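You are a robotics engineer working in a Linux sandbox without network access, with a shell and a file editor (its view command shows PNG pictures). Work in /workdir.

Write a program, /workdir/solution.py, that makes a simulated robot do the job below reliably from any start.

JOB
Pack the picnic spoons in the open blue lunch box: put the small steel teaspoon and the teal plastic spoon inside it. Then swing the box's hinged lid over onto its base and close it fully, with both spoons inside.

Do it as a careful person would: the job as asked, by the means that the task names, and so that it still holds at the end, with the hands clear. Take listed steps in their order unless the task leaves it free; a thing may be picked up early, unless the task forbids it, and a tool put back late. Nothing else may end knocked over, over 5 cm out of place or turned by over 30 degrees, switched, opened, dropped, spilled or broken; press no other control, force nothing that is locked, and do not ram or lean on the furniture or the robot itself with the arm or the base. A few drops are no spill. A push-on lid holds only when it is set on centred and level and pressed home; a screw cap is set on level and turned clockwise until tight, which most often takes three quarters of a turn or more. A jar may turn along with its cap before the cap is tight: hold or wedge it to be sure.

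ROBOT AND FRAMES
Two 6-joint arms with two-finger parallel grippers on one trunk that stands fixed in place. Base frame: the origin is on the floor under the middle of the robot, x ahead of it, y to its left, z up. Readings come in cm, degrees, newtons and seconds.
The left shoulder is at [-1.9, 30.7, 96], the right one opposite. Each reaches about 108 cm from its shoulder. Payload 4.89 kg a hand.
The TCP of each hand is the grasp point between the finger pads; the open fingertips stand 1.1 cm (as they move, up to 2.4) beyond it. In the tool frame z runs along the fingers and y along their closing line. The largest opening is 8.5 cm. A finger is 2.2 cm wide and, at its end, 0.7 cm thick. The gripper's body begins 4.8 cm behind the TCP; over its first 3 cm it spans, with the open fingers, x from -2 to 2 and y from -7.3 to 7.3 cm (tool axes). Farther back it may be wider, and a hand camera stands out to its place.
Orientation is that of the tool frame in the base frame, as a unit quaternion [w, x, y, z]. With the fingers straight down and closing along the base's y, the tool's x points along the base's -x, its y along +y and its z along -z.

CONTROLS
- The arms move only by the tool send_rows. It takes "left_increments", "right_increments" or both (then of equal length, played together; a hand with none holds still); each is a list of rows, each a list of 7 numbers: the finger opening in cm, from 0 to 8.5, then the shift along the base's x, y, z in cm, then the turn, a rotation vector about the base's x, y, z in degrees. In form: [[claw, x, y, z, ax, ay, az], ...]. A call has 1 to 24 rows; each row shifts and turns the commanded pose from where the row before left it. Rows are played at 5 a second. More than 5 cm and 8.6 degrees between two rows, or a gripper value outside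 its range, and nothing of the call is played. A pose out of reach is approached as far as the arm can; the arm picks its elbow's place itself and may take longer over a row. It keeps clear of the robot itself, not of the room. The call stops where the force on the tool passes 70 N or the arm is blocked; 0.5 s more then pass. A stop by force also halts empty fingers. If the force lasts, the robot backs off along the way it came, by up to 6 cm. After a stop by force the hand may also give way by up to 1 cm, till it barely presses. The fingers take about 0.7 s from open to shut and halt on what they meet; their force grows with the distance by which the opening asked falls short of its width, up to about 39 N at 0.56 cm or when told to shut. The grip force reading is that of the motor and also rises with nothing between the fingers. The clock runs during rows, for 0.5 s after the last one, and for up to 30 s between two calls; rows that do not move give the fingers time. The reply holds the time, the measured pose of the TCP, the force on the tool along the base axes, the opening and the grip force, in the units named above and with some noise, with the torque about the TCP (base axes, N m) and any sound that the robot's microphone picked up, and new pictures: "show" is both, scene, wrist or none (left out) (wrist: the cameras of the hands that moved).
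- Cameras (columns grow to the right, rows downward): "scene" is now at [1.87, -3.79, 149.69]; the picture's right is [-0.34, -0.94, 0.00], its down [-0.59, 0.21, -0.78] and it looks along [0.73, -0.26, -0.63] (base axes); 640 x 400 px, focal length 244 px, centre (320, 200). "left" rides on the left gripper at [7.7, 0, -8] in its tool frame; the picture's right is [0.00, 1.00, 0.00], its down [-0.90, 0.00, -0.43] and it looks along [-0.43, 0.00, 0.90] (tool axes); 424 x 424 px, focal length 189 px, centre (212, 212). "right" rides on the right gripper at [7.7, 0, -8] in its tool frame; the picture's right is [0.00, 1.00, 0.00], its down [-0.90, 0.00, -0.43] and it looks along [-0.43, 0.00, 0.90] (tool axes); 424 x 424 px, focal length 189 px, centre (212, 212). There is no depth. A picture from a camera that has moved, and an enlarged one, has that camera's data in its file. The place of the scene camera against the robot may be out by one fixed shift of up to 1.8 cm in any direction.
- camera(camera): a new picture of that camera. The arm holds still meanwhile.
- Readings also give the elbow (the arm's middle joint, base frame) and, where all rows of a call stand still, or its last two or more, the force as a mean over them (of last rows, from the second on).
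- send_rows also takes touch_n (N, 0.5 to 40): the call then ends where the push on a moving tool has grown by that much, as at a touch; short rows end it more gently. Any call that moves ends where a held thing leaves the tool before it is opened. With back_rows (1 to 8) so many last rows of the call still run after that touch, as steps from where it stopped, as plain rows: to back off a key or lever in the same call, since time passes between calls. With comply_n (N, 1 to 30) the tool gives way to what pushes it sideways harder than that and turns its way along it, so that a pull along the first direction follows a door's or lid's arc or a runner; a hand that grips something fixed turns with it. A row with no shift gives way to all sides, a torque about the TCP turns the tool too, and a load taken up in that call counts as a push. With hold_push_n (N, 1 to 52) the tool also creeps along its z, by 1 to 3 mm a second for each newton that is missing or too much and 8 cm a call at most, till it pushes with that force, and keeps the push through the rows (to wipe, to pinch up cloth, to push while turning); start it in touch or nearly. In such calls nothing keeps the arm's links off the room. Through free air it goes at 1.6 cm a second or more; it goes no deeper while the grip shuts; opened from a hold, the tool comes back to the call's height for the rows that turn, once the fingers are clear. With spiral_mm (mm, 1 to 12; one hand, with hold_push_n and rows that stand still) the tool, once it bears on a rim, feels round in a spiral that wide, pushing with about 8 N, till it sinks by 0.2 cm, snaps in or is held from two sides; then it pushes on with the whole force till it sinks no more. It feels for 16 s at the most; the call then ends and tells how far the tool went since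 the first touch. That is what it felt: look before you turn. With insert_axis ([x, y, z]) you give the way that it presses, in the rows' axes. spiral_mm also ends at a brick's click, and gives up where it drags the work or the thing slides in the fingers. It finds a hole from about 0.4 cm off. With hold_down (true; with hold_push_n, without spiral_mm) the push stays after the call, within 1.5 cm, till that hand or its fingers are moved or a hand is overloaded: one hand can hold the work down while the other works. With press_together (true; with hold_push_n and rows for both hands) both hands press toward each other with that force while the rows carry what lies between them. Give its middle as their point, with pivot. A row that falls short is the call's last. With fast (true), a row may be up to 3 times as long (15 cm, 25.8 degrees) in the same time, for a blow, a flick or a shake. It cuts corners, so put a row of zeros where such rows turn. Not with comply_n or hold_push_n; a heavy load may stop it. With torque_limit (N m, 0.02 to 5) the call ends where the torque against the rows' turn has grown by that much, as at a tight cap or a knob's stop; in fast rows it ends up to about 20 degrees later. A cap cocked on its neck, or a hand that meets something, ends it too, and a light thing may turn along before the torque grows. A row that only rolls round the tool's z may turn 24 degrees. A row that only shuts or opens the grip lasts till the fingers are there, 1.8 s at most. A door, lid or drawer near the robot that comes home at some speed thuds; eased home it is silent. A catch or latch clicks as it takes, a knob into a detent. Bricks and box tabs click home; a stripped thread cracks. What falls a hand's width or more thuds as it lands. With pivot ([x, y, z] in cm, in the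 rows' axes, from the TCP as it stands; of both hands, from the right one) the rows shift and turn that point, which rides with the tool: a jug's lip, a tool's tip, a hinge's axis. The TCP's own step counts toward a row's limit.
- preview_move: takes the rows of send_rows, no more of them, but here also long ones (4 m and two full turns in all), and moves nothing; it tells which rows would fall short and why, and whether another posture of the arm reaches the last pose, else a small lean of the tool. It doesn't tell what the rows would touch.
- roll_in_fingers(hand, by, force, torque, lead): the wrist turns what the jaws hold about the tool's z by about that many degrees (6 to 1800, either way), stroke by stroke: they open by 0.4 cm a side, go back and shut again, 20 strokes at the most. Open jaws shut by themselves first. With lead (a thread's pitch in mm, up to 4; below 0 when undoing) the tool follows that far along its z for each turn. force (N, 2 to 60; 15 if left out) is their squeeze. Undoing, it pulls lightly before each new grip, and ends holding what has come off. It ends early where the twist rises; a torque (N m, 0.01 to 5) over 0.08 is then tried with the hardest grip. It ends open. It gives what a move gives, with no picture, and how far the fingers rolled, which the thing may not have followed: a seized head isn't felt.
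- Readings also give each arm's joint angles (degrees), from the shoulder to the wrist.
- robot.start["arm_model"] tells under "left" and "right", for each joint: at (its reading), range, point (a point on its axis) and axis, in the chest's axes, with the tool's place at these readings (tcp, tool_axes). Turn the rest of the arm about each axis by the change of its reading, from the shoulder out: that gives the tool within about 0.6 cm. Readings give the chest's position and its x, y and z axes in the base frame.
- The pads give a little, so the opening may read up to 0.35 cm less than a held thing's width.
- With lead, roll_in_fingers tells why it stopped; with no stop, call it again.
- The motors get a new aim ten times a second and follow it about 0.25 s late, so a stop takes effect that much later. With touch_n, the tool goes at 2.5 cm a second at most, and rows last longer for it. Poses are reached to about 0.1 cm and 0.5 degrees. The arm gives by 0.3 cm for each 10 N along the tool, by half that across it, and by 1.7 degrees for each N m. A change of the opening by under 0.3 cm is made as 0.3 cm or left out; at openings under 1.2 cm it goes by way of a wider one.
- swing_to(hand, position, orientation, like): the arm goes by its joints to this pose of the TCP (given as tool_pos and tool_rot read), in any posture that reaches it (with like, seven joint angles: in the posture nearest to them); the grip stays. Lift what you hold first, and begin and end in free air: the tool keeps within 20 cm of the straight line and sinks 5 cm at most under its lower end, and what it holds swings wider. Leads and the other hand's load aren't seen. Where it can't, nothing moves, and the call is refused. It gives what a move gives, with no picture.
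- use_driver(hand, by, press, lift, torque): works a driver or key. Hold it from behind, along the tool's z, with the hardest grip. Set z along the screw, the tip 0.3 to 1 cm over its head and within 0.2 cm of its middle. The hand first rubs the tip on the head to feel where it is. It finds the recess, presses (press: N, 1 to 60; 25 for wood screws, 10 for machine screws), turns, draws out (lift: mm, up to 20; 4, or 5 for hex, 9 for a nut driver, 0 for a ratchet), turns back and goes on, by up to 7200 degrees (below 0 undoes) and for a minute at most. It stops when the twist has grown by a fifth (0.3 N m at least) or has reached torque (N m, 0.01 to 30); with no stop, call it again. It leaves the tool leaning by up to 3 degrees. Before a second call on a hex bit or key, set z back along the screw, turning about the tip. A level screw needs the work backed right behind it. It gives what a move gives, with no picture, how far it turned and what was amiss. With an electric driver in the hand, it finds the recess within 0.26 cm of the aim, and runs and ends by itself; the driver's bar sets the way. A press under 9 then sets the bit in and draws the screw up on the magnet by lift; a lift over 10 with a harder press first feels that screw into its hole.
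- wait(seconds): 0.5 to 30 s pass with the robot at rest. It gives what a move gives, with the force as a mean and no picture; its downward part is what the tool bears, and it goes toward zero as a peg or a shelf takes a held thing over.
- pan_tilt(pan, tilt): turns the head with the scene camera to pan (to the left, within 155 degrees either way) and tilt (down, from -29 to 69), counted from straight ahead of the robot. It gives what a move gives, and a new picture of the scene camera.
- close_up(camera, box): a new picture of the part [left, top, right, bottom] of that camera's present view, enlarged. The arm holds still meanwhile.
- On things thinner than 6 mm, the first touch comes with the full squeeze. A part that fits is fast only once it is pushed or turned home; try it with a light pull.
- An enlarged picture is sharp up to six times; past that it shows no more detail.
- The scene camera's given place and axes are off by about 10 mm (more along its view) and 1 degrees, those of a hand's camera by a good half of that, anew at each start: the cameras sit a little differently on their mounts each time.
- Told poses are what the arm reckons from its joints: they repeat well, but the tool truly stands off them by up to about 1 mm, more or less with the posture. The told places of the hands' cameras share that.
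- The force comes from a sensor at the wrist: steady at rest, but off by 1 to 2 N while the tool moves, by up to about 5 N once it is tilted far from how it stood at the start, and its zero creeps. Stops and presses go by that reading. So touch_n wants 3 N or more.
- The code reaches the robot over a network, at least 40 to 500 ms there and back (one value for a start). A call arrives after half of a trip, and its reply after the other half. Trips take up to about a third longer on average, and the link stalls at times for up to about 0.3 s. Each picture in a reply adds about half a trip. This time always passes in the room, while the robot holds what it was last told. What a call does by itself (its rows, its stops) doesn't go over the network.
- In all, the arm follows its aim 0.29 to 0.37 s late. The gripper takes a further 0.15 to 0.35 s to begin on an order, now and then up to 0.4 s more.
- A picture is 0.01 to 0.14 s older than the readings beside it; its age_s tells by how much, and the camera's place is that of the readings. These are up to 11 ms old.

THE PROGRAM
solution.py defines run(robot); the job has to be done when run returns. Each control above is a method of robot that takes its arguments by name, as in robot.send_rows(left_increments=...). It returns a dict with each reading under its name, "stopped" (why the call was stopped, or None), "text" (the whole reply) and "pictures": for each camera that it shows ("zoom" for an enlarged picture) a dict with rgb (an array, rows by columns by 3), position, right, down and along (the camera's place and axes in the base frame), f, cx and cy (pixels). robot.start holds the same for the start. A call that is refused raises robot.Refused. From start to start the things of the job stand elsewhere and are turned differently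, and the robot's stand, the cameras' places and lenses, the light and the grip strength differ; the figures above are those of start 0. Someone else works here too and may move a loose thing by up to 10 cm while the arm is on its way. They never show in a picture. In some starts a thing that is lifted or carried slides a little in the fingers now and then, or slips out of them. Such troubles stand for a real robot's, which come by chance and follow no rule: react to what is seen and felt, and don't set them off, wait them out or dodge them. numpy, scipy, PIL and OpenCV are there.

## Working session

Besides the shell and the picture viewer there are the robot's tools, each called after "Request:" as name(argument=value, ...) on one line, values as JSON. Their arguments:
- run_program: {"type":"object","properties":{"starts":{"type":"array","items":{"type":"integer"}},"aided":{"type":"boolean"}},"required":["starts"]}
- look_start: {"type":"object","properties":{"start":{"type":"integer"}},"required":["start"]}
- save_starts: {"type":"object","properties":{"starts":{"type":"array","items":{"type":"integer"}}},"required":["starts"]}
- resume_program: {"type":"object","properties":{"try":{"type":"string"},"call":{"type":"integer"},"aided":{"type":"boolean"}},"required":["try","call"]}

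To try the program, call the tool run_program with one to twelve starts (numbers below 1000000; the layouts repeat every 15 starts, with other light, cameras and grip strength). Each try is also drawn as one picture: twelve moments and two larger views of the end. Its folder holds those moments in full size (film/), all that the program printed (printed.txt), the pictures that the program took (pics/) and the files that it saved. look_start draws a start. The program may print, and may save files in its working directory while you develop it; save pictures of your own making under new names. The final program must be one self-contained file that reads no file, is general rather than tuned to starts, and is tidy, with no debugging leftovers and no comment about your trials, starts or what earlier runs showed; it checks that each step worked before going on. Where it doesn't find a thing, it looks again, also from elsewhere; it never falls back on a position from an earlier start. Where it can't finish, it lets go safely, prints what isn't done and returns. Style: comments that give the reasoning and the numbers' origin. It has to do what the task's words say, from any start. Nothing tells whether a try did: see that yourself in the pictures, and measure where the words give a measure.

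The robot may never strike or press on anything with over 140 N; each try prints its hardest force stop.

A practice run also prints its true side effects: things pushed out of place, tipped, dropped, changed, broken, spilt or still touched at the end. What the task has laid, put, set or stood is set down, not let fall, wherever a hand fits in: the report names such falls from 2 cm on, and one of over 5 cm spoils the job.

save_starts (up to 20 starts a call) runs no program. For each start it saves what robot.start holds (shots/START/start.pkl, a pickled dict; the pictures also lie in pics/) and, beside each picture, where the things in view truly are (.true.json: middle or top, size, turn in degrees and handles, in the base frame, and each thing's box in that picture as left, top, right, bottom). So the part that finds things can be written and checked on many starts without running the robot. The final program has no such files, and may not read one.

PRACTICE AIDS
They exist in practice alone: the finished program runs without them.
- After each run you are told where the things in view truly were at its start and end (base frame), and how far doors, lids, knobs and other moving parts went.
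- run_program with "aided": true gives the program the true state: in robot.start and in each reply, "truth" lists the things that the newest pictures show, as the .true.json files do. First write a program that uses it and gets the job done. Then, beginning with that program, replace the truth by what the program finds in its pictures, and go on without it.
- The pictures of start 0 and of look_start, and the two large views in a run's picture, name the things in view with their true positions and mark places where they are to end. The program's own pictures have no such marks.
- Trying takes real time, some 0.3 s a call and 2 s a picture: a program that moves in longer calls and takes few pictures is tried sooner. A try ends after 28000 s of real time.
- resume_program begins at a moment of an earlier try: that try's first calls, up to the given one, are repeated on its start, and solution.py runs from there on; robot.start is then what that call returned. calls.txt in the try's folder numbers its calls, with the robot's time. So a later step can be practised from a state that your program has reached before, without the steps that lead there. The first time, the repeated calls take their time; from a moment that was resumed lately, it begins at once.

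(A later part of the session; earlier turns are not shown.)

```bash
cd /workdir/dev; cat p2_vision.py
```

```text
# ---------------------------------------------------------------- seeing

def fingertip(gap):
    """How far the fingertips stand beyond the TCP. The fingers swing on 5.7 cm links, which
    gives the stated 1.1 cm when open and 2.4 cm when nearly shut."""
    return min(2.4, np.sqrt(5.7 ** 2 - (gap / 2 - 0.5) ** 2) - 3.2)


def sample(image, pixels):
    """Bilinear reading of an image at (column, row) places."""
    return ndimage.map_coordinates(image, [pixels[..., 1], pixels[..., 0]], order=1, mode="nearest")


def past_gripper(across, down, gap):
    """Whether a hand camera's ray, given by its tangents, misses the gripper. That fills a wedge
    at the foot of the picture; the bounds allow for the play of the camera's mount."""
    aside = np.abs(across) - 0.045 * gap
    return ((down < 0.04) | (aside > 0.16 + 0.3 * down)) & (down < 0.27 + 0.33 * aside)


class View:
    """A colour-balanced picture with its camera. gap is that of the fingers in the picture."""

    def __init__(self, picture, shift=0.0, gap=None):
        self.position = picture["position"] + shift
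        self.axes = np.array([picture["right"], picture["down"], picture["along"]])
        self.focal = picture["f"]
        self.centre = np.array([picture["cx"], picture["cy"]]) - 0.5
        # Counter, floor and walls are grey: their median colour is the camera's cast.
        rgb = cv2.GaussianBlur(picture["rgb"].astype(np.float32), (0, 0), 0.6)
        top = rgb.max(2)
        greyish = (top > 60) & (top - rgb.min(2) < 0.3 * top)
        self.rgb = rgb * (128 / np.median(rgb[greyish], 0) if greyish.sum() > 500 else 1)
        self.open = np.ones(top.shape, bool)
        if gap is not None:
            rows, columns = np.indices(top.shape)
            self.open = past_gripper((columns - self.centre[0]) / self.focal,
                                     (rows - self.centre[1]) / self.focal, gap)

    def hide(self, centres, radii):
        """Leave out the parts of the picture that these balls cover."""
        cover = np.zeros(self.open.shape, np.uint8)
        depths = (centres - self.position) @ self.axes[2]
        for (x, y), radius, depth in zip(self.project(centres), radii, depths):
            if depth > radius:
                cv2.circle(cover, (int(x), int(y)), int(1.2 * self.focal * radius / depth), 1, -1)
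        self.open &= cover == 0

    def project(self, points):
        local = (points - self.position) @ self.axes.T
        return self.centre + self.focal * local[..., :2] / np.maximum(local[..., 2:], 0.5)

    def at_height(self, pixels, z):
        """Where the rays through these pixels meet the level plane z."""
        flat = (np.asarray(pixels, float) - self.centre) / self.focal
        rays = flat @ self.axes[:2] + self.axes[2]
        return self.position + rays * (z - self.position[2]) / np.minimum(rays[..., 2:], -0.02)

    def sees(self, points):
        column, row = np.moveaxis(np.round(self.project(points)).astype(int), -1, 0)
        rows, columns = self.open.shape
        inside = (column > 1) & (column < columns - 2) & (row > 1) & (row < rows - 2)
        return inside & self.open[row.clip(0, rows - 1), column.clip(0, columns - 1)]

    def from_above(self, grid):
        """The picture redrawn on a grid of points, and where it shows anything."""
        pixels = self.project(grid).astype(np.float32)
        rgb = cv2.remap(self.rgb.astype(np.float32), pixels, None, cv2.INTER_LINEAR,
                        borderMode=cv2.BORDER_REPLICATE)
        return rgb, self.sees(grid)


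def level_grid(middle, half, cell):
    """Points of a level square; rows run along x and columns along y."""
    steps = np.arange(-round(half / cell), round(half / cell) + 1) * cell
    return middle + np.stack(np.meshgrid(steps, steps, [0.0], indexing="ij"), -1)[:, :, 0]


# Colour tests are ratios, so that shade and exposure drop out. Each threshold lies about
# half-way between grey and the thing's own colour.
def is_blue(rgb):
    return rgb[..., 2] - rgb[..., :2].max(-1) > 0.2 * rgb[..., 2] + 3


def is_teal(rgb):
    red, green, blue = np.moveaxis(rgb, -1, 0)
    return (green - red > 0.25 * green + 5) & (blue > 0.9 * green) & (blue < 1.4 * green)


def is_grey(rgb):
    return np.ptp(rgb, axis=-1) < 0.2 * rgb.max(-1)


def is_green(rgb):
    return rgb[..., 1] - rgb[..., ::2].max(-1) > 0.12 * rgb[..., 1] + 2


def is_yellow(rgb):
    red, green, blue = np.moveaxis(rgb, -1, 0)
    return (green > 110) & (blue < 0.5 * green) & (red > green) & (red < 1.6 * green)


def mount_error(picture, tcp, rotation, gap):
    """How far a hand camera sits from its told place, in tool axes.

    Each open pad is a block 2.2 cm wide, 0.7 cm thick and 3.75 cm long, with a light side
    toward the camera and a black inner face. The camera is shifted until the edges of both
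    blocks fall on steps from dark to light."""
    tip, inner = fingertip(gap), gap / 2
    rear, outer = tip - 3.75, inner + 0.7
    edges = [((1.1, inner, rear), (1.1, inner, tip), (-0.25, 0, 0), (0, 0.15, 0)),
             ((-1.1, inner, rear), (-1.1, inner, tip - 0.3), (0.25, 0, 0), (-0.25, 0, 0)),
             ((-0.8, inner, tip), (0.9, inner, tip), (0, 0, -0.3), (0, 0, 0.3)),
             ((1.1, outer, rear), (1.1, outer, tip - 1.8), (0, 0.12, 0), (0, -0.12, 0)),
             ((1.1, inner, rear), (1.1, outer, rear), (0, 0, -0.12), (0, 0, 0.12))]
    pairs = np.concatenate([[np.linspace(a, b, 8) + dark, np.linspace(a, b, 8) + light]
                            for a, b, dark, light in edges], 1)
    pairs = np.concatenate([pairs, pairs * [1, -1, 1]], 1)
    view = View(picture)
    brightness = np.log(view.rgb.max(2) + 10)
    best = np.zeros(3)
    for span, count in ((1.8, 25), (0.2, 9)):
        shifts = best + np.array(list(product(np.linspace(-span, span, count), repeat=3)))
        points = (pairs[:, None] - shifts[:, None]) @ rotation.T + tcp
        dark, light = sample(brightness, view.project(points))
        best = shifts[np.tanh(2 * (light - dark)).mean(1).argmax()]
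    return best


def box_overlap(box, views):
    """Share of the drawn box and of the blue patches under it that the two have in common."""
    common = either = 0
    for view in views:
        drawn = np.zeros(view.open.shape, np.uint8)
        for shell in view.project(box.shells()):
            cv2.fillConvexPoly(drawn, cv2.convexHull(np.round(shell).astype(np.int32)), 1)
        drawn = (drawn > 0) & view.open
        hit = np.bincount(view.patches[drawn], minlength=len(view.patch_sizes))[1:]
        sizes = view.patch_sizes[1:]
        common += hit.sum()
        either += drawn.sum() + (sizes - hit)[hit > 0.2 * sizes].sum()
    return common / max(either, 1)


def outline_of(box, view):
    """Points of the box's visible outline, as weights on the corners of its two shells."""
    pixels = view.project(box.shells()).astype(np.float32)
    count, weights = pixels.shape[1], []
    for own in (0, 1):
        hull = cv2.convexHull(pixels[own], returnPoints=False)[:, 0] + own * count
        other = cv2.convexHull(pixels[1 - own])
        corners = pixels.reshape(-1, 2)
        for a, b in zip(hull, np.roll(hull, 1)):
            steps = min(int(np.linalg.norm(corners[a] - corners[b]) / 5) + 1, 60)
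            for t in np.arange(steps) / steps:
                x, y = corners[a] * (1 - t) + corners[b] * t
                if cv2.pointPolygonTest(other, (float(x), float(y)), True) < -2:
                    weights.append(np.zeros(2 * count))
                    weights[-1][[a, b]] = 1 - t, t
    weights = np.reshape(weights, (-1, 2 * count))
    return weights[view.sees(weights @ box.shells().reshape(-1, 3))]


def fit_box(box, views, height_doubt):
    """Move the box until its outline lies on the edge of the blue."""
    def build(x):
        return Box(x[:3].copy(), x[3], x[4])

    x = first = np.array([*box.origin, box.yaw, box.lid])
    for tolerance in (8, 3, 1):     # pixels; farther outliers are things in front or behind
        outlines = [outline_of(build(x), view) for view in views]

        def misfit(x):
            corners = build(x).shells().reshape(-1, 3)
            gaps = [sample(v.off_blue, v.project(w @ corners)) for v, w in zip(views, outlines)]
            gaps = np.concatenate(gaps) / tolerance
            return np.append(np.sign(gaps) * np.sqrt(np.log1p(gaps ** 2)),
                             [3 * (x[2] - first[2]) / height_doubt, 0.3 * (x[4] - first[4])])

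        x = optimize.least_squares(misfit, x, x_scale=[1, 1, 1, 5, 5], max_nfev=15).x
    return build(x)


def find_box(views, height, height_doubt, lid=LID_OPEN, expected=None):
    """The box in these views with its overlap, 1 being a perfect match."""
    for view in views:
        blue = ndimage.binary_fill_holes(is_blue(view.rgb))
        view.off_blue = np.where(blue, 0.5 - ndimage.distance_transform_edt(blue),
                                 ndimage.distance_transform_edt(~blue) - 0.5)
        view.patches = ndimage.label(blue & view.open)[0]
        view.patch_sizes = np.bincount(view.patches.ravel())

    def best_fit(guesses):
        boxes = [fit_box(guess, views, height_doubt) for guess in guesses]
        return max(((box, box_overlap(box, views)) for box in boxes), key=lambda found: found[1],
                   default=(None, 0.0))

    if expected is not None:
        box, overlap = best_fit([replace(expected, lid=lid)])
        if overlap > 0.9:
            return box, overlap
    # Try every big blue patch in every turn. Cloth, funnel and bucket have other outlines.
    guesses = []
    for view in views:
        for patch in 1 + np.argsort(-view.patch_sizes[1:])[:3]:
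            pixel = np.argwhere(view.patches == patch).mean(0)[::-1]
            for yaw in range(0, 360, 15):
                box = Box(np.array([0, 0, height]), yaw, lid)
                middle = box.shells().mean((0, 1))
                box.origin = box.origin + view.at_height(pixel, middle[2]) - middle
                guesses.append(box)
    guesses.sort(key=lambda box: -box_overlap(box, views))
    return best_fit(guesses[:8])


def spoon_stencils(kind, yaw, cell):
    """Averaging kernels for a spoon's bowl, its handle and the bare ground on either side."""
    grid = level_grid(np.zeros(3), kind.length / 2 + 1.6, cell)
    along, aside = grid @ heading(yaw), grid @ heading(yaw + 90)
    half, neck = kind.length / 2, kind.length / 2 - kind.bowl_length
    oval = np.hypot((along - (half + neck) / 2) * kind.bowl_width / kind.bowl_length, aside)
    off_bowl = oval - kind.bowl_width / 2
    width = np.interp(along, [-half, neck], [kind.end_width, kind.neck_width])
    off_handle = np.maximum(np.abs(aside) - width / 2, np.maximum(-half - along, along - neck))
    off = np.minimum(off_bowl, off_handle)
    ground = np.clip(1 - np.abs(off - 0.8) / 0.6, 0, 1)
    parts = (np.clip(0.5 - off_bowl / cell, 0, 1), np.clip(0.5 - off_handle / cell, 0, 1),
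             ground * (aside > 0), ground * (aside <= 0))
    return [(part / part.sum()).astype(np.float32) for part in parts]


def spoon_evidence(view, kind, grid, cell, in_box):
    """Per grid point, from 0 to 1: is it like this spoon's stuff, and is it unlike bare ground?"""
    rgb, seen = view.from_above(grid)
    teal = is_teal(rgb)
    if kind is TEAL:
        evidence = teal * seen
        return evidence.astype(np.float32), evidence.astype(np.float32)
    # Steel has no colour of its own. It mirrors the room, so it is far darker or lighter than
    # the ground around it, and changes sharply from point to point.
    light = np.clip(rgb.mean(2), 0, 255)
    ground = cv2.medianBlur(light.astype(np.uint8), int(2.5 / cell) * 2 + 1) + 10.0
    disc = np.ones((int(0.2 / cell) * 2 + 1,) * 2, np.uint8)
    sharp = cv2.morphologyEx(light, cv2.MORPH_GRADIENT, disc) / ground
    apart = np.abs(light + 10 - ground) / ground
    steel = np.clip((np.maximum(apart, 0.7 * sharp) - 0.12) / 0.25, 0, 1)
    steel *= ~ndimage.binary_dilation(teal, disc, 2)
    # On the counter, colour beside it gives away a stripe of the cloth or a plate's rim.
    clutter = steel if in_box else np.maximum(steel, 0.8 * ~(is_grey(rgb) | teal))
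    return (steel * seen).astype(np.float32), (clutter * seen).astype(np.float32)


def match_spoon(view, kind, middle, half, cell, yaws, in_box, allowed=None):
    """The best match of a spoon's outline within half cm of middle, on middle's level."""
    grid = level_grid(middle, half + kind.length / 2 + 1.6, cell)
    evidence, clutter = spoon_evidence(view, kind, grid, cell, in_box)
    mask = np.abs(grid - middle).max(-1) <= half
    if allowed is not None:
        mask &= allowed(grid)
    best = Spoon(kind, middle, 0.0, -1.0)
    for yaw in yaws:
        bowl, handle, left, right = (
            cv2.filter2D(image, -1, stencil) for image, stencil in
            zip((evidence, evidence, clutter, clutter), spoon_stencils(kind, yaw, cell)))
        # The geometric mean wants both parts: a stain has no handle, an edge no bowl.
        score = np.sqrt(np.maximum(bowl * handle, 0)) - np.maximum(left, right)
        score = np.where(mask, score, -1)
        peak = np.unravel_index(score.argmax(), score.shape)
        if score[peak] > best.score:
            best = Spoon(kind, grid[peak], yaw, float(score[peak]))
    return best


def find_spoon(view, kind, middle, half, in_box=False, allowed=None):
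    """Search coarsely in all turns, then finely around the best match."""
    rough = match_spoon(view, kind, middle, half, 0.2, range(0, 360, 5), in_box, allowed)
    if rough.score <= 0:
        return rough
    return match_spoon(view, kind, rough.middle, 0.8, 0.1, rough.yaw + np.arange(-5, 5.1), in_box)


def find_front_edge(views, height):
    """The counter's front edge as a point on it and the level direction toward the wall.
    It runs above the green cupboard, whose top the worktop's 3 cm hide."""
    points = []
    for view in views:
        green = ndimage.binary_opening(is_green(view.rgb) & view.open, iterations=2)
        for column in range(0, green.shape[1], 6):
            rows = np.flatnonzero(green[:-8, column])
            if len(rows) > 4 and view.open[rows[-1] + 6, column]:
                points.append(view.at_height([column, rows[-1] + 0.5], height - 3))
    if len(points) < 20:
        return None
    slope, x = stats.theilslopes(*np.array(points).T[:2])[:2]
    return np.array([x, 0, height]), np.array([1, -slope, 0]) / np.hypot(1, slope)


def find_bottle(views, height):
    """The top of the water bottle, the one tall thing near the box, by its yellow cap."""
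    caps = []
    for view in views:
        patches, count = ndimage.label(is_yellow(view.rgb) & view.open)
        for patch in range(1, count + 1):
            pixels = np.argwhere(patches == patch)[:, ::-1]
            cap = view.at_height(pixels.mean(0), height + BOTTLE_HEIGHT)
            away = np.linalg.norm(cap - view.position)
            width = np.sqrt(len(pixels)) * away / view.focal
            if away < 90 and 1.2 < width < 5.5:     # the cap is 3.2 cm across
                caps.append((away, cap))
    return min(caps, key=lambda found: found[0])[1] if caps else None
```

```bash
cd /workdir/dev; cat p3_arm.py p4_plan.py
```

```text
# ---------------------------------------------------------------- the arms

# A pose is [x, y, z, yaw, lean_x, lean_y]: the TCP, the roll of the downward tool about its own
# axis (0 with the camera toward the robot), and by how many degrees the fingers point along
# the base's x and y. Poses can be blended linearly without passing the last joint's stop.
FINGERS_DOWN = np.diag([-1.0, 1.0, -1.0])

# Lengths from robot.start["arm_model"].
SHOULDERS = {"left": np.array([6.0, 42.0, 96.0]), "right": np.array([6.0, -42.0, 96.0])}
WRIST_OFFSET = {"left": -13.4, "right": 13.4}   # of the wrist, to the left of the arm's plane
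UPPER_ARM, FOREARM, WRIST_LINK, TOOL_LENGTH = 42.5, 39.2, 10.0, 24.2
FULL_REACH = 80.6       # shoulder to wrist with the elbow still bent by about 20 degrees
FULL_TWIST = 165.0      # the last joint stops at 175 degrees

CAMERA_AT = np.array([7.7, 0.0, -8.0])
CAMERA_AXES = np.array([[0.0, 1.0, 0.0], [-0.902, 0.0, -0.432], [-0.432, 0.0, 0.902]])


def unit(vectors):
    return vectors / np.linalg.norm(vectors, axis=-1, keepdims=True)


def swing(lean):
    """Rotation that tips the downward direction by the lean [x, y]."""
    vectors = np.stack([lean[:, 1], -lean[:, 0], np.zeros(len(lean))], 1)
    return Rotation.from_rotvec(vectors, degrees=True).as_matrix()


def rotation_of(poses):
    flat = np.reshape(poses, (-1, 6))
    rotations = swing(flat[:, 4:]) @ turn("z", flat[:, 3:4]) @ FINGERS_DOWN
    return rotations.reshape(*np.shape(poses)[:-1], 3, 3)


def arm_plane(hand, wrists):
    """Compass direction of the upright plane in which the arm bends to get its wrist there."""
    out = (wrists - SHOULDERS[hand])[..., :2]
    share = np.clip(WRIST_OFFSET[hand] / np.linalg.norm(out, axis=-1), -1, 1)
    return angle_of(out) - np.degrees(np.arcsin(share))


def pose_of(hand, points, rotations):
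    """Poses for TCP points and tool rotations, with the yaw that the last joint can have."""
    shape = np.shape(points)[:-1]
    points, rotations = np.reshape(points, (-1, 3)), np.reshape(rotations, (-1, 3, 3))
    axis = rotations[:, :, 2]
    tilt = np.arccos(np.clip(-axis[:, 2], -1, 1))
    lean = np.degrees(axis[:, :2] / np.sinc(tilt / np.pi)[:, None])
    yaw = angle_of(-(swing(lean).transpose(0, 2, 1) @ rotations)[:, :, 0])
    plane = arm_plane(hand, points - TOOL_LENGTH * axis)
    return np.column_stack([points, plane + wrap(yaw - plane), lean]).reshape(*shape, 6)


def shifted(poses, offsets):
    return poses + np.concatenate([offsets, np.zeros_like(offsets)], -1)


def hand_balls(gap):
    """The gripper as balls [x, y, z, radius] in tool axes: four for the pads, then links, body
    and camera. They follow the stated sizes and the gripper's outline in the pictures."""
    half = gap / 2
    side = [(half + 0.3, 1.5, 1.0), (half + 0.6, 0.0, 1.1), (half + 0.8, -2.3, 1.8),
            (half + 2.4, -3.8, 1.9), (half / 4 + 4.3, -6.2, 2.2), (4.0, -8.7, 2.5)]
    return np.array([(0, sign * y, z, radius) for y, z, radius in side for sign in (1, -1)]
                    + [(0, 0, z, 4.2) for z in (-8, -12, -16, -20)]
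                    + [(8.2, 0, -9.5, 3.0), (5, 0, -12.5, 2.0)])


def lowest_tip(rotations, gap):
    """How far the lowest corner of the fingertips lies below the TCP."""
    up_x, up_y, up_z = np.abs(np.moveaxis(rotations[..., 2, :], -1, 0))
    return 1.1 * up_x + (gap / 2 + 0.7) * up_y + fingertip(gap) * up_z


def arm_at(hand, poses, balls):
    """Whether the arm reaches the poses elbow up, and the centres and radii of balls that
    cover it there: those given in tool axes, then the wrist joints and the forearm."""
    rotations = rotation_of(poses)
    axis = rotations[..., 2]
    wrist = poses[..., :3] - TOOL_LENGTH * axis
    plane = np.radians(arm_plane(hand, wrist))
    left = np.stack([-np.sin(plane), np.cos(plane), np.zeros_like(plane)], -1)
    link = unit(np.cross(axis, left))
    knuckle = wrist - WRIST_LINK * link
    forearm_end = knuckle - WRIST_OFFSET[hand] * left
    span = forearm_end - SHOULDERS[hand]
    length = np.linalg.norm(span, axis=-1, keepdims=True)
    ahead = (length ** 2 + UPPER_ARM ** 2 - FOREARM ** 2) / (2 * length)
    elbow = (SHOULDERS[hand] + ahead * span / length
             + np.sqrt(np.maximum(UPPER_ARM ** 2 - ahead ** 2, 0)) * np.cross(span / length, left))
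    twist = np.degrees(np.arccos(np.clip(-(link * rotations[..., 0]).sum(-1), -1, 1)))
    reaches = ((length[..., 0] < FULL_REACH) & (twist < FULL_TWIST)
               & (np.abs(poses[..., 3] - np.degrees(plane)) < 180))
    joints = [wrist, (wrist + knuckle) / 2, knuckle, (knuckle + forearm_end) / 2, forearm_end]
    forearm = [forearm_end + share * (elbow - forearm_end) for share in np.arange(1, 7) / 6]
    tool = poses[..., None, :3] + balls[:, :3] @ np.swapaxes(rotations, -1, -2)
    centres = np.concatenate([tool, np.stack(joints + forearm, -2)], -2)
    return reaches, centres, np.concatenate([balls[:, 3], [5.5] * 5, [4.5] * 6])


class Arms:
    """The robot's controls in terms of poses, and its hand cameras put right."""

    def __init__(self, robot):
        self.robot = robot
        self.reading = robot.start
        self.gap = {hand: float(np.clip(robot.start[f"{hand}_finger_gap"], 0, 8.5))
                    for hand in HANDS}
        self.mount = {hand: np.zeros(3) for hand in HANDS}
        self.clicks = 0

    def pose(self, hand):
        w, x, y, z = self.reading[f"{hand}_tool_rot"]
        return pose_of(hand, np.array(self.reading[f"{hand}_tool_pos"], float),
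                       Rotation.from_quat([x, y, z, w]).as_matrix())

    def opening(self, hand):
        return self.reading[f"{hand}_finger_gap"]

    def lift_force(self, hand):
        return self.reading[f"{hand}_force"][2]

    def send(self, hand, steps, **options):
        """Play steps [x, y, z, ax, ay, az]. False if something stopped them."""
        rows = [[float(self.gap[hand]), *map(float, step)] for step in steps]
        for first in range(0, len(rows), 24):
            self.reading = self.robot.send_rows(**{f"{hand}_increments": rows[first:first + 24]},
                                                **options)
            self.clicks += "click" in str(self.reading.get("heard", ""))
            if self.reading["stopped"]:
                return False
        return True

    def follow(self, hand, waypoints, step=4.0, **options):
        """Go through the poses in rows of at most step cm, and 7.5 degrees as the limit is 8.6."""
        poses = [self.pose(hand)]
        for goal in waypoints:
            change = goal - poses[-1]
            rows = max(np.linalg.norm(change[:3]) / step,
                       (abs(change[3]) + np.linalg.norm(change[4:])) / 7.5, 1)
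            poses.extend(np.linspace(poses[-1], goal, int(np.ceil(rows)) + 1)[1:])
        poses = np.array(poses)
        rotations = Rotation.from_matrix(rotation_of(poses))
        turns = (rotations[1:] * rotations[:-1].inv()).as_rotvec(degrees=True)
        return self.send(hand, np.hstack([np.diff(poses[:, :3], axis=0), turns]), **options)

    def rise(self, hand, distance, step=2.0, **options):
        """Move straight up, or down for a distance below 0."""
        rows = max(int(np.ceil(abs(distance) / step)), 1)
        return self.send(hand, [[0, 0, distance / rows, 0, 0, 0]] * rows, **options)

    def feel_down(self, hand, distance):
        """Sink slowly until something is touched. True if it was. 4 N is clear of the sensor's
        noise on the move."""
        return not self.rise(hand, -distance, step=0.3, touch_n=4.0)

    def grip(self, hand, gap):
        if abs(gap - self.gap[hand]) > 0.05:
            self.gap[hand] = gap
            self.send(hand, np.zeros((1, 6)))

    def calibrate(self, hand):
        self.grip(hand, 8.5)
        pose = self.pose(hand)
        picture = self.robot.camera(camera=hand)["pictures"][hand]
        self.mount[hand] = mount_error(picture, pose[:3], rotation_of(pose), 8.5)

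    def look(self, hand, zoom=False):
        """A new view from the hand; zoom enlarges the part that the gripper leaves free."""
        if zoom:
            picture = self.robot.close_up(camera=hand, box=[82, 0, 342, 260])["pictures"]["zoom"]
        else:
            picture = self.robot.camera(camera=hand)["pictures"][hand]
        view = View(picture, rotation_of(self.pose(hand)) @ self.mount[hand], self.opening(hand))
        view.hide(*self.balls(other(hand)))
        return view

    def balls(self, hand):
        return arm_at(hand, self.pose(hand), hand_balls(self.opening(hand)))[1:]


def other(hand):
    return HANDS[1 - HANDS.index(hand)]


# ---------------------------------------------------------------- planning

PICK_GAP = 3.2      # a centimetre to spare on either side of a handle
RELEASE_GAP = 2.2   # frees the widest handle, yet stays off the wall and the other spoon
HELD_GAP = 0.8
LANE = 2.0          # the spoons lie this far to either side of the box's middle
OVER_RIM = RIM_HEIGHT + 1.3     # height of a carried spoon's underside above the counter

# Where an idle hand waits, out of the other's way and with its camera on the work.
PARKED = {"left": np.array([45.0, 32.0, 124.0, -35.0, 22.0, -16.0]),
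          "right": np.array([45.0, -42.0, 124.0, 30.0, 24.0, 14.0])}


@dataclass
class Grasp:
    """How a hand holds a spoon: at this distance from its middle, with the camera on the side of
    the bowl (flip 180) or the handle (0), and the tool leaning along the spoon by pitch."""
    hand: str
    kind: SpoonKind
    at: float
    flip: float
    pitch: float

    def rotation(self, yaw, roll):
        """The tool on a level spoon; roll leans it about the spoon's length."""
        return (turn("z", yaw + self.flip) @ turn("x", roll) @ turn("y", self.pitch)
                @ FINGERS_DOWN)

    def pose(self, middle, yaw, roll, ground, gap):
        """Fingertips on the ground, with the pads astride the handle."""
        rotation = self.rotation(yaw, roll)
        height = lowest_tip(rotation, gap)
        tcp = np.append(middle[:2], ground + SPOON_MID_HEIGHT) + self.at * heading(yaw)
        axis = rotation[:, 2]
        return pose_of(self.hand, tcp + axis * (height - SPOON_MID_HEIGHT) / axis[2], rotation)

    def balls(self):
        """Gripper and spoon."""
        pose = self.pose(np.zeros(3), 0.0, 0.0, 0.0, HELD_GAP)
        spoon = Spoon(self.kind, SPOON_MID_HEIGHT * UP, 0.0).along([-6.4, -3.2, 0.0, 3.0, 5.6])
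        local = (spoon - pose[:3]) @ rotation_of(pose)
        return np.vstack([hand_balls(HELD_GAP),
                          np.column_stack([local, [0.7, 0.7, 0.7, 1.3, 1.5]])])


@dataclass
class Move:
    """One way to take a spoon to a place, with the lean about the spoon at either end."""
    cost: float
    grasp: Grasp
    pick_roll: float
    place_roll: float
    place_yaw: float


def lane_middle(box, kind):
    return box.place([LANE if kind is TEAL else -LANE, 0, 0])


def ground_under(room, point):
    inside = (np.abs(room.box.local(point)[:2]) < FLOOR_HALF + 1).all()
    return room.height + FLOOR_HEIGHT * inside


def backed_off(pose, distance):
    """The pose lifted clear of what lies there, then drawn back along the tool."""
    return shifted(pose, 2.0 * UP - distance * rotation_of(pose)[:, 2])


class Planner:
    """Chooses poses and paths that the arm reaches and that keep it clear of the room."""

    def __init__(self, room):
        self.room = room

    def clearance(self, hand, poses, balls, beside=None):
        """The arm's least distance from the room and from the balls beside it; -9 out of reach."""
        reaches, centres, radii = arm_at(hand, poses, balls)
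        free = self.room.distance(centres) - radii
        # Only the pads and a held spoon may come down to the counter.
        bulky = radii > 1.6
        free[..., bulky] = np.minimum(free[..., bulky],
                                      centres[..., bulky, 2] - radii[bulky] - self.room.height)
        free = free.min(-1)
        if beside is not None:
            apart = np.linalg.norm(centres[..., bulky, None, :] - beside[0], axis=-1)
            free = np.minimum(free, (apart - radii[bulky, None] - beside[1]).min((-1, -2)) - 2)
        return np.where(reaches, free, -9.0)

    def cheapest_roll(self, grasp, middle, yaw, rolls, gap, approach):
        """The best lean about the spoon for coming down on this place, with its cost. Lean costs
        its degrees; so does coming nearer than 2.5 cm to something, and under 0.6 cm is out."""
        ground = ground_under(self.room, middle + grasp.at * heading(yaw))
        poses = np.array([grasp.pose(middle, yaw, roll, ground, gap) for roll in rolls])
        ways = np.array([np.linspace(pose, approach(pose), 4) for pose in poses])
        free = self.clearance(grasp.hand, ways, hand_balls(gap)).min(1)
        cost = np.where(free > 0.6, np.abs(rolls) + 12 * np.maximum(2.5 - free, 0), np.inf)
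        return cost.min(), rolls[cost.argmin()]

    def placing(self, grasp, middle, yaws):
        """Cost, roll and spoon yaw for setting the spoon down there. A roll costs little here:
        it only tips the narrow spoon about its length."""
        options = [(*self.cheapest_roll(grasp, middle, yaw, np.arange(-28, 29, 4), RELEASE_GAP,
                                        lambda pose: shifted(pose, (OVER_RIM + 1) * UP)), yaw)
                   for yaw in yaws]
        cost, roll, yaw = min(options)
        return 0.5 * cost, roll, yaw

    def picks(self, spoon):
        """All ways to pinch the spoon's handle as (cost, grasp, roll), the best first. A leaning
        pad meets the thin handle with a corner only, so upright is best."""
        found = []
        for hand, at, flip, pitch in product(HANDS, (-1.5, -3.0, 0.0), (0, 180), range(-30, 31, 10)):
            grasp = Grasp(hand, spoon.kind, at, flip, pitch)
            cost, roll = self.cheapest_roll(grasp, spoon.middle, spoon.yaw, np.arange(-16, 17, 4),
                                            PICK_GAP, lambda pose: backed_off(pose, 8))
            cost += abs(roll) + abs(pitch) * (1 + abs(pitch) / 40) + 5 * abs(at + 1.5) + 5 * (not flip)
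            if np.isfinite(cost):
                found.append((cost, grasp, roll))
        return sorted(found, key=lambda pick: pick[0])

    def into_box(self, spoon, hands=HANDS):
        """The best Move of the spoon straight into its lane, or None."""
        box, best = self.room.box, None
        for cost, grasp, roll in self.picks(spoon):
            if best and cost >= best.cost:
                break
            if grasp.hand in hands:
                more, place_roll, yaw = self.placing(grasp, lane_middle(box, spoon.kind),
                                                     (box.yaw + 90, box.yaw - 90))
                if cost + more < (best.cost if best else np.inf):
                    best = Move(cost + more, grasp, roll, place_roll, yaw)
        return best

    def relay(self, spoon, spots):
        """For a spoon that no one hand gets into the box well: the best Move to one of the free
        spots from which the other hand does, and that spot."""
        picks = self.picks(spoon)
        if not picks:
            return None, None
        cost, grasp, roll = picks[0]
        # First the spots that are near for both arms.
        spots = sorted(spots, key=lambda spot: max(np.linalg.norm(spot - SHOULDERS[hand])
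                                                   for hand in HANDS)
                       + 0.4 * np.linalg.norm(spot - self.room.box.origin))
        best = None, None
        for spot in spots[:3]:
            more, place_roll, yaw = self.placing(grasp, spot, spoon.yaw + np.array([0, 60, -60]))
            onward = self.into_box(Spoon(spoon.kind, spot, yaw), [other(grasp.hand)])
            if onward and cost + more + onward.cost < (best[0].cost if best[0] else np.inf):
                best = Move(cost + more + onward.cost, grasp, roll, place_roll, yaw), spot
        return best

    def route(self, hand, start, goal, balls, beside, loaded):
        """Waypoints from start to goal: the straight line if it is clear, else the shortest clear
        one of many detours. A spoon is kept low and over the counter."""
        random = np.random.default_rng(0)
        count = 2500
        share = np.sort(random.uniform(-0.15, 1.15, (count, 2)).clip(0, 1), 1)[..., None]
        turned = np.where(random.random((count, 1, 1)) < 0.5, share,
                          np.sort(random.random((count, 2)).round(), 1)[..., None])
        vias = start + np.concatenate([share.repeat(3, 2), turned.repeat(3, 2)], 2) * (goal - start)
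        size = np.linspace(0, 1, count)[:, None, None] ** 0.5
        vias += size * (random.normal(size=(count, 1, 6)) + 0.5 * random.normal(size=(count, 2, 6))
                        ) * [10, 10, 8, 15, 8, 8]
        vias[..., 2] = np.maximum(vias[..., 2], min(start[2], goal[2]))
        paths = np.concatenate([np.tile(start, (count, 1, 1)), vias, np.tile(goal, (count, 1, 1))], 1)
        paths[0] = np.linspace(start, goal, 4)
        scale = np.array([1, 1, 1, 0.15, 0.4, 0.4])     # cm that the hand's parts move per degree
        cost = np.linalg.norm(np.diff(paths, axis=1) * scale, axis=2).sum(1)
        if loaded:
            cost += 2 * paths[..., 2].max(1) + 8 * np.maximum(7 - self.room.depth(paths[:, 1:3, :3]), 0).max(1)
        at_ends = self.clearance(hand, np.array([start, goal]), balls, beside)
        steps = np.linspace(0, 1, 12)[:, None]
        for margin in (3.0, 1.5):
            for batch in np.array_split(np.argsort(cost), 50):
                poses = (paths[batch, :-1, None] + steps * np.diff(paths[batch], axis=1)[:, :, None]
                         ).reshape(len(batch), -1, 6)
                # Where an end is tight, the margin is asked for only on the way out of it.
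                from_ends = np.linalg.norm((poses[..., None, :] - [start, goal]) * scale, axis=-1)
                wanted = np.minimum(margin, (at_ends - 0.2 + 0.15 * from_ends).min(-1))
                clear = np.flatnonzero((self.clearance(hand, poses, balls) >= wanted).all(1))
                for index in clear:
                    if (self.clearance(hand, poses[index], balls, beside) >= wanted[index]).all():
                        return paths[batch[index], 1:]
        raise CannotFinish(f"the {hand} hand has no clear way")

    def viewpoint(self, hand, points, ranges, near, balls, gap, see_through_box=False):
        """A pose from which the hand's camera looks down on the points, close to the pose near,
        with its cost. Points that are hidden or outside the picture cost most."""
        middle = points.mean(0)
        outward = heading(angle_of(middle - SHOULDERS[hand]))[:2]
        leans = [near[4:]] + [outward * ahead + [-outward[1] * aside, outward[0] * aside]
                              * np.ones(2) for ahead in (0, 12, 24, 36) for aside in (0, -15, 15)]
        poses = np.array([[0, 0, 0, near[3] + yaw, *lean] for lean in leans
                          for yaw in range(-180, 180, 30) for _ in ranges], float)
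        rotations = rotation_of(poses)
        # The free part of the picture is centred 21 degrees above the camera's axis.
        sight = rotations @ unit(np.array([0, -0.38, 1]) @ CAMERA_AXES)
        cameras = middle - sight * np.resize(ranges, len(poses))[:, None]
        poses = pose_of(hand, cameras - rotations @ CAMERA_AT, rotations)
        local = (points - cameras[:, None]) @ rotations @ CAMERA_AXES.T
        across, down = np.moveaxis(local[..., :2] / local[..., 2:], -1, 0)
        seen = past_gripper(across, down, gap) & (np.maximum(abs(across), -down) < 1.05)
        if not see_through_box:
            rays = (points[:, None] + np.arange(0.5, 22, 0.6)[:, None]
                    * unit(cameras[:, None] - points)[:, :, None])
            seen &= (self.room.box.distance(rays) > 0.15).all(-1)
        cost = (150 * (1 - seen.mean(1)) + 0.3 * np.degrees(np.arccos(-sight[:, 2]))
                + 0.5 * np.linalg.norm((poses - near) * [1, 1, 1, 0.3, 0.5, 0.5], axis=1))
        cost[self.clearance(hand, poses, balls) < 3] = np.inf
        return cost.min(), poses[cost.argmin()]

    def finger_options(self, place, yaws):
        """(cost, hand, rotation) for shut fingers working at this place, leaning only outward."""
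        for hand, lean, aside, yaw in product(HANDS, range(0, 41, 8), (0, -40, 40), yaws):
            if lean or not aside:
                toward = heading(angle_of(place - SHOULDERS[hand]) + aside)[:2]
                yield lean + 0.1 * abs(aside), hand, rotation_of([0, 0, 0, yaw, *(lean * toward)])

    def lid_swing(self):
        """Hand and poses that bring a shut finger down behind the lid and swing it over.

        The box weighs so little that only a push along the lid's arc turns the lid and leaves
        the box standing. So a point on the side of the pads, 2 cm above their end, follows the
        circle of the lid's top corner: from 9 degrees behind it to well past the 70 degrees
        at which the lid's own weight takes over."""
        box, best = self.room.box, (np.inf, None, None)
        angles = np.linspace(box.lid + 9, 52, 11)
        forward = heading(box.yaw)
        for (cost, hand, rotation), aside in product(
                self.finger_options(box.origin, box.yaw + np.arange(0, 360, 90)),
                (0, -3, 3, -6, 6)):
            cost += 2 * abs(aside) + 6 * abs(rotation[:, 1] @ forward)
            if cost >= best[0]:
                continue
            axis = rotation[:, 2]
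            to_tcp = -0.4 * axis - 1.1 * unit(forward - (forward @ axis) * axis)
            corners = [replace(box, lid=angle).on_lid([LID_CORNER, aside, LID_THICK])
                       for angle in angles]
            points = np.array([corners[0] - 4.5 * axis, *corners]) + to_tcp
            poses = pose_of(hand, points, np.tile(rotation, (len(points), 1, 1)))
            # The pads are meant to touch; the rest must clear the lid wherever it then is.
            free = min(Planner(replace(self.room, box=replace(box, lid=min(angle, box.lid))))
                       .clearance(hand, pose, hand_balls(0)[6:])
                       for pose, angle in zip(poses, [box.lid, *angles]))
            cost += 12 * max(2.5 - free, 0) + 10 * max(-axis @ forward, 0)
            if free > 0.3 and cost < best[0]:
                best = cost, hand, poses
        if best[1] is None:
            raise CannotFinish("no hand can get behind the lid")
        return best[1:]

    def lid_press(self, nears):
        """Hand and pose with the shut fingertips on the shut lid, just behind its catch."""
        box = replace(self.room.box, lid=0.0)
        spot, best = box.on_lid([LID_CORNER - 1.6, 0, LID_THICK]), (np.inf, None, None)
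        for cost, hand, rotation in self.finger_options(spot, box.yaw + np.arange(0, 360, 90)):
            tcp = spot - fingertip(0) * rotation[:, 2]
            tcp[2] = spot[2] + lowest_tip(rotation, 0)
            pose = pose_of(hand, tcp, rotation)
            free = self.clearance(hand, shifted(np.tile(pose, (3, 1)), np.outer([-1.5, 2, 6], UP)),
                                  hand_balls(0)[6:]).min()
            cost += 12 * max(2.5 - free, 0) + 0.05 * np.linalg.norm(pose - nears[hand])
            if free > 0.3 and cost < best[0]:
                best = cost, hand, pose
        if best[1] is None:
            raise CannotFinish("no hand reaches the catch")
        return best[1:]
```

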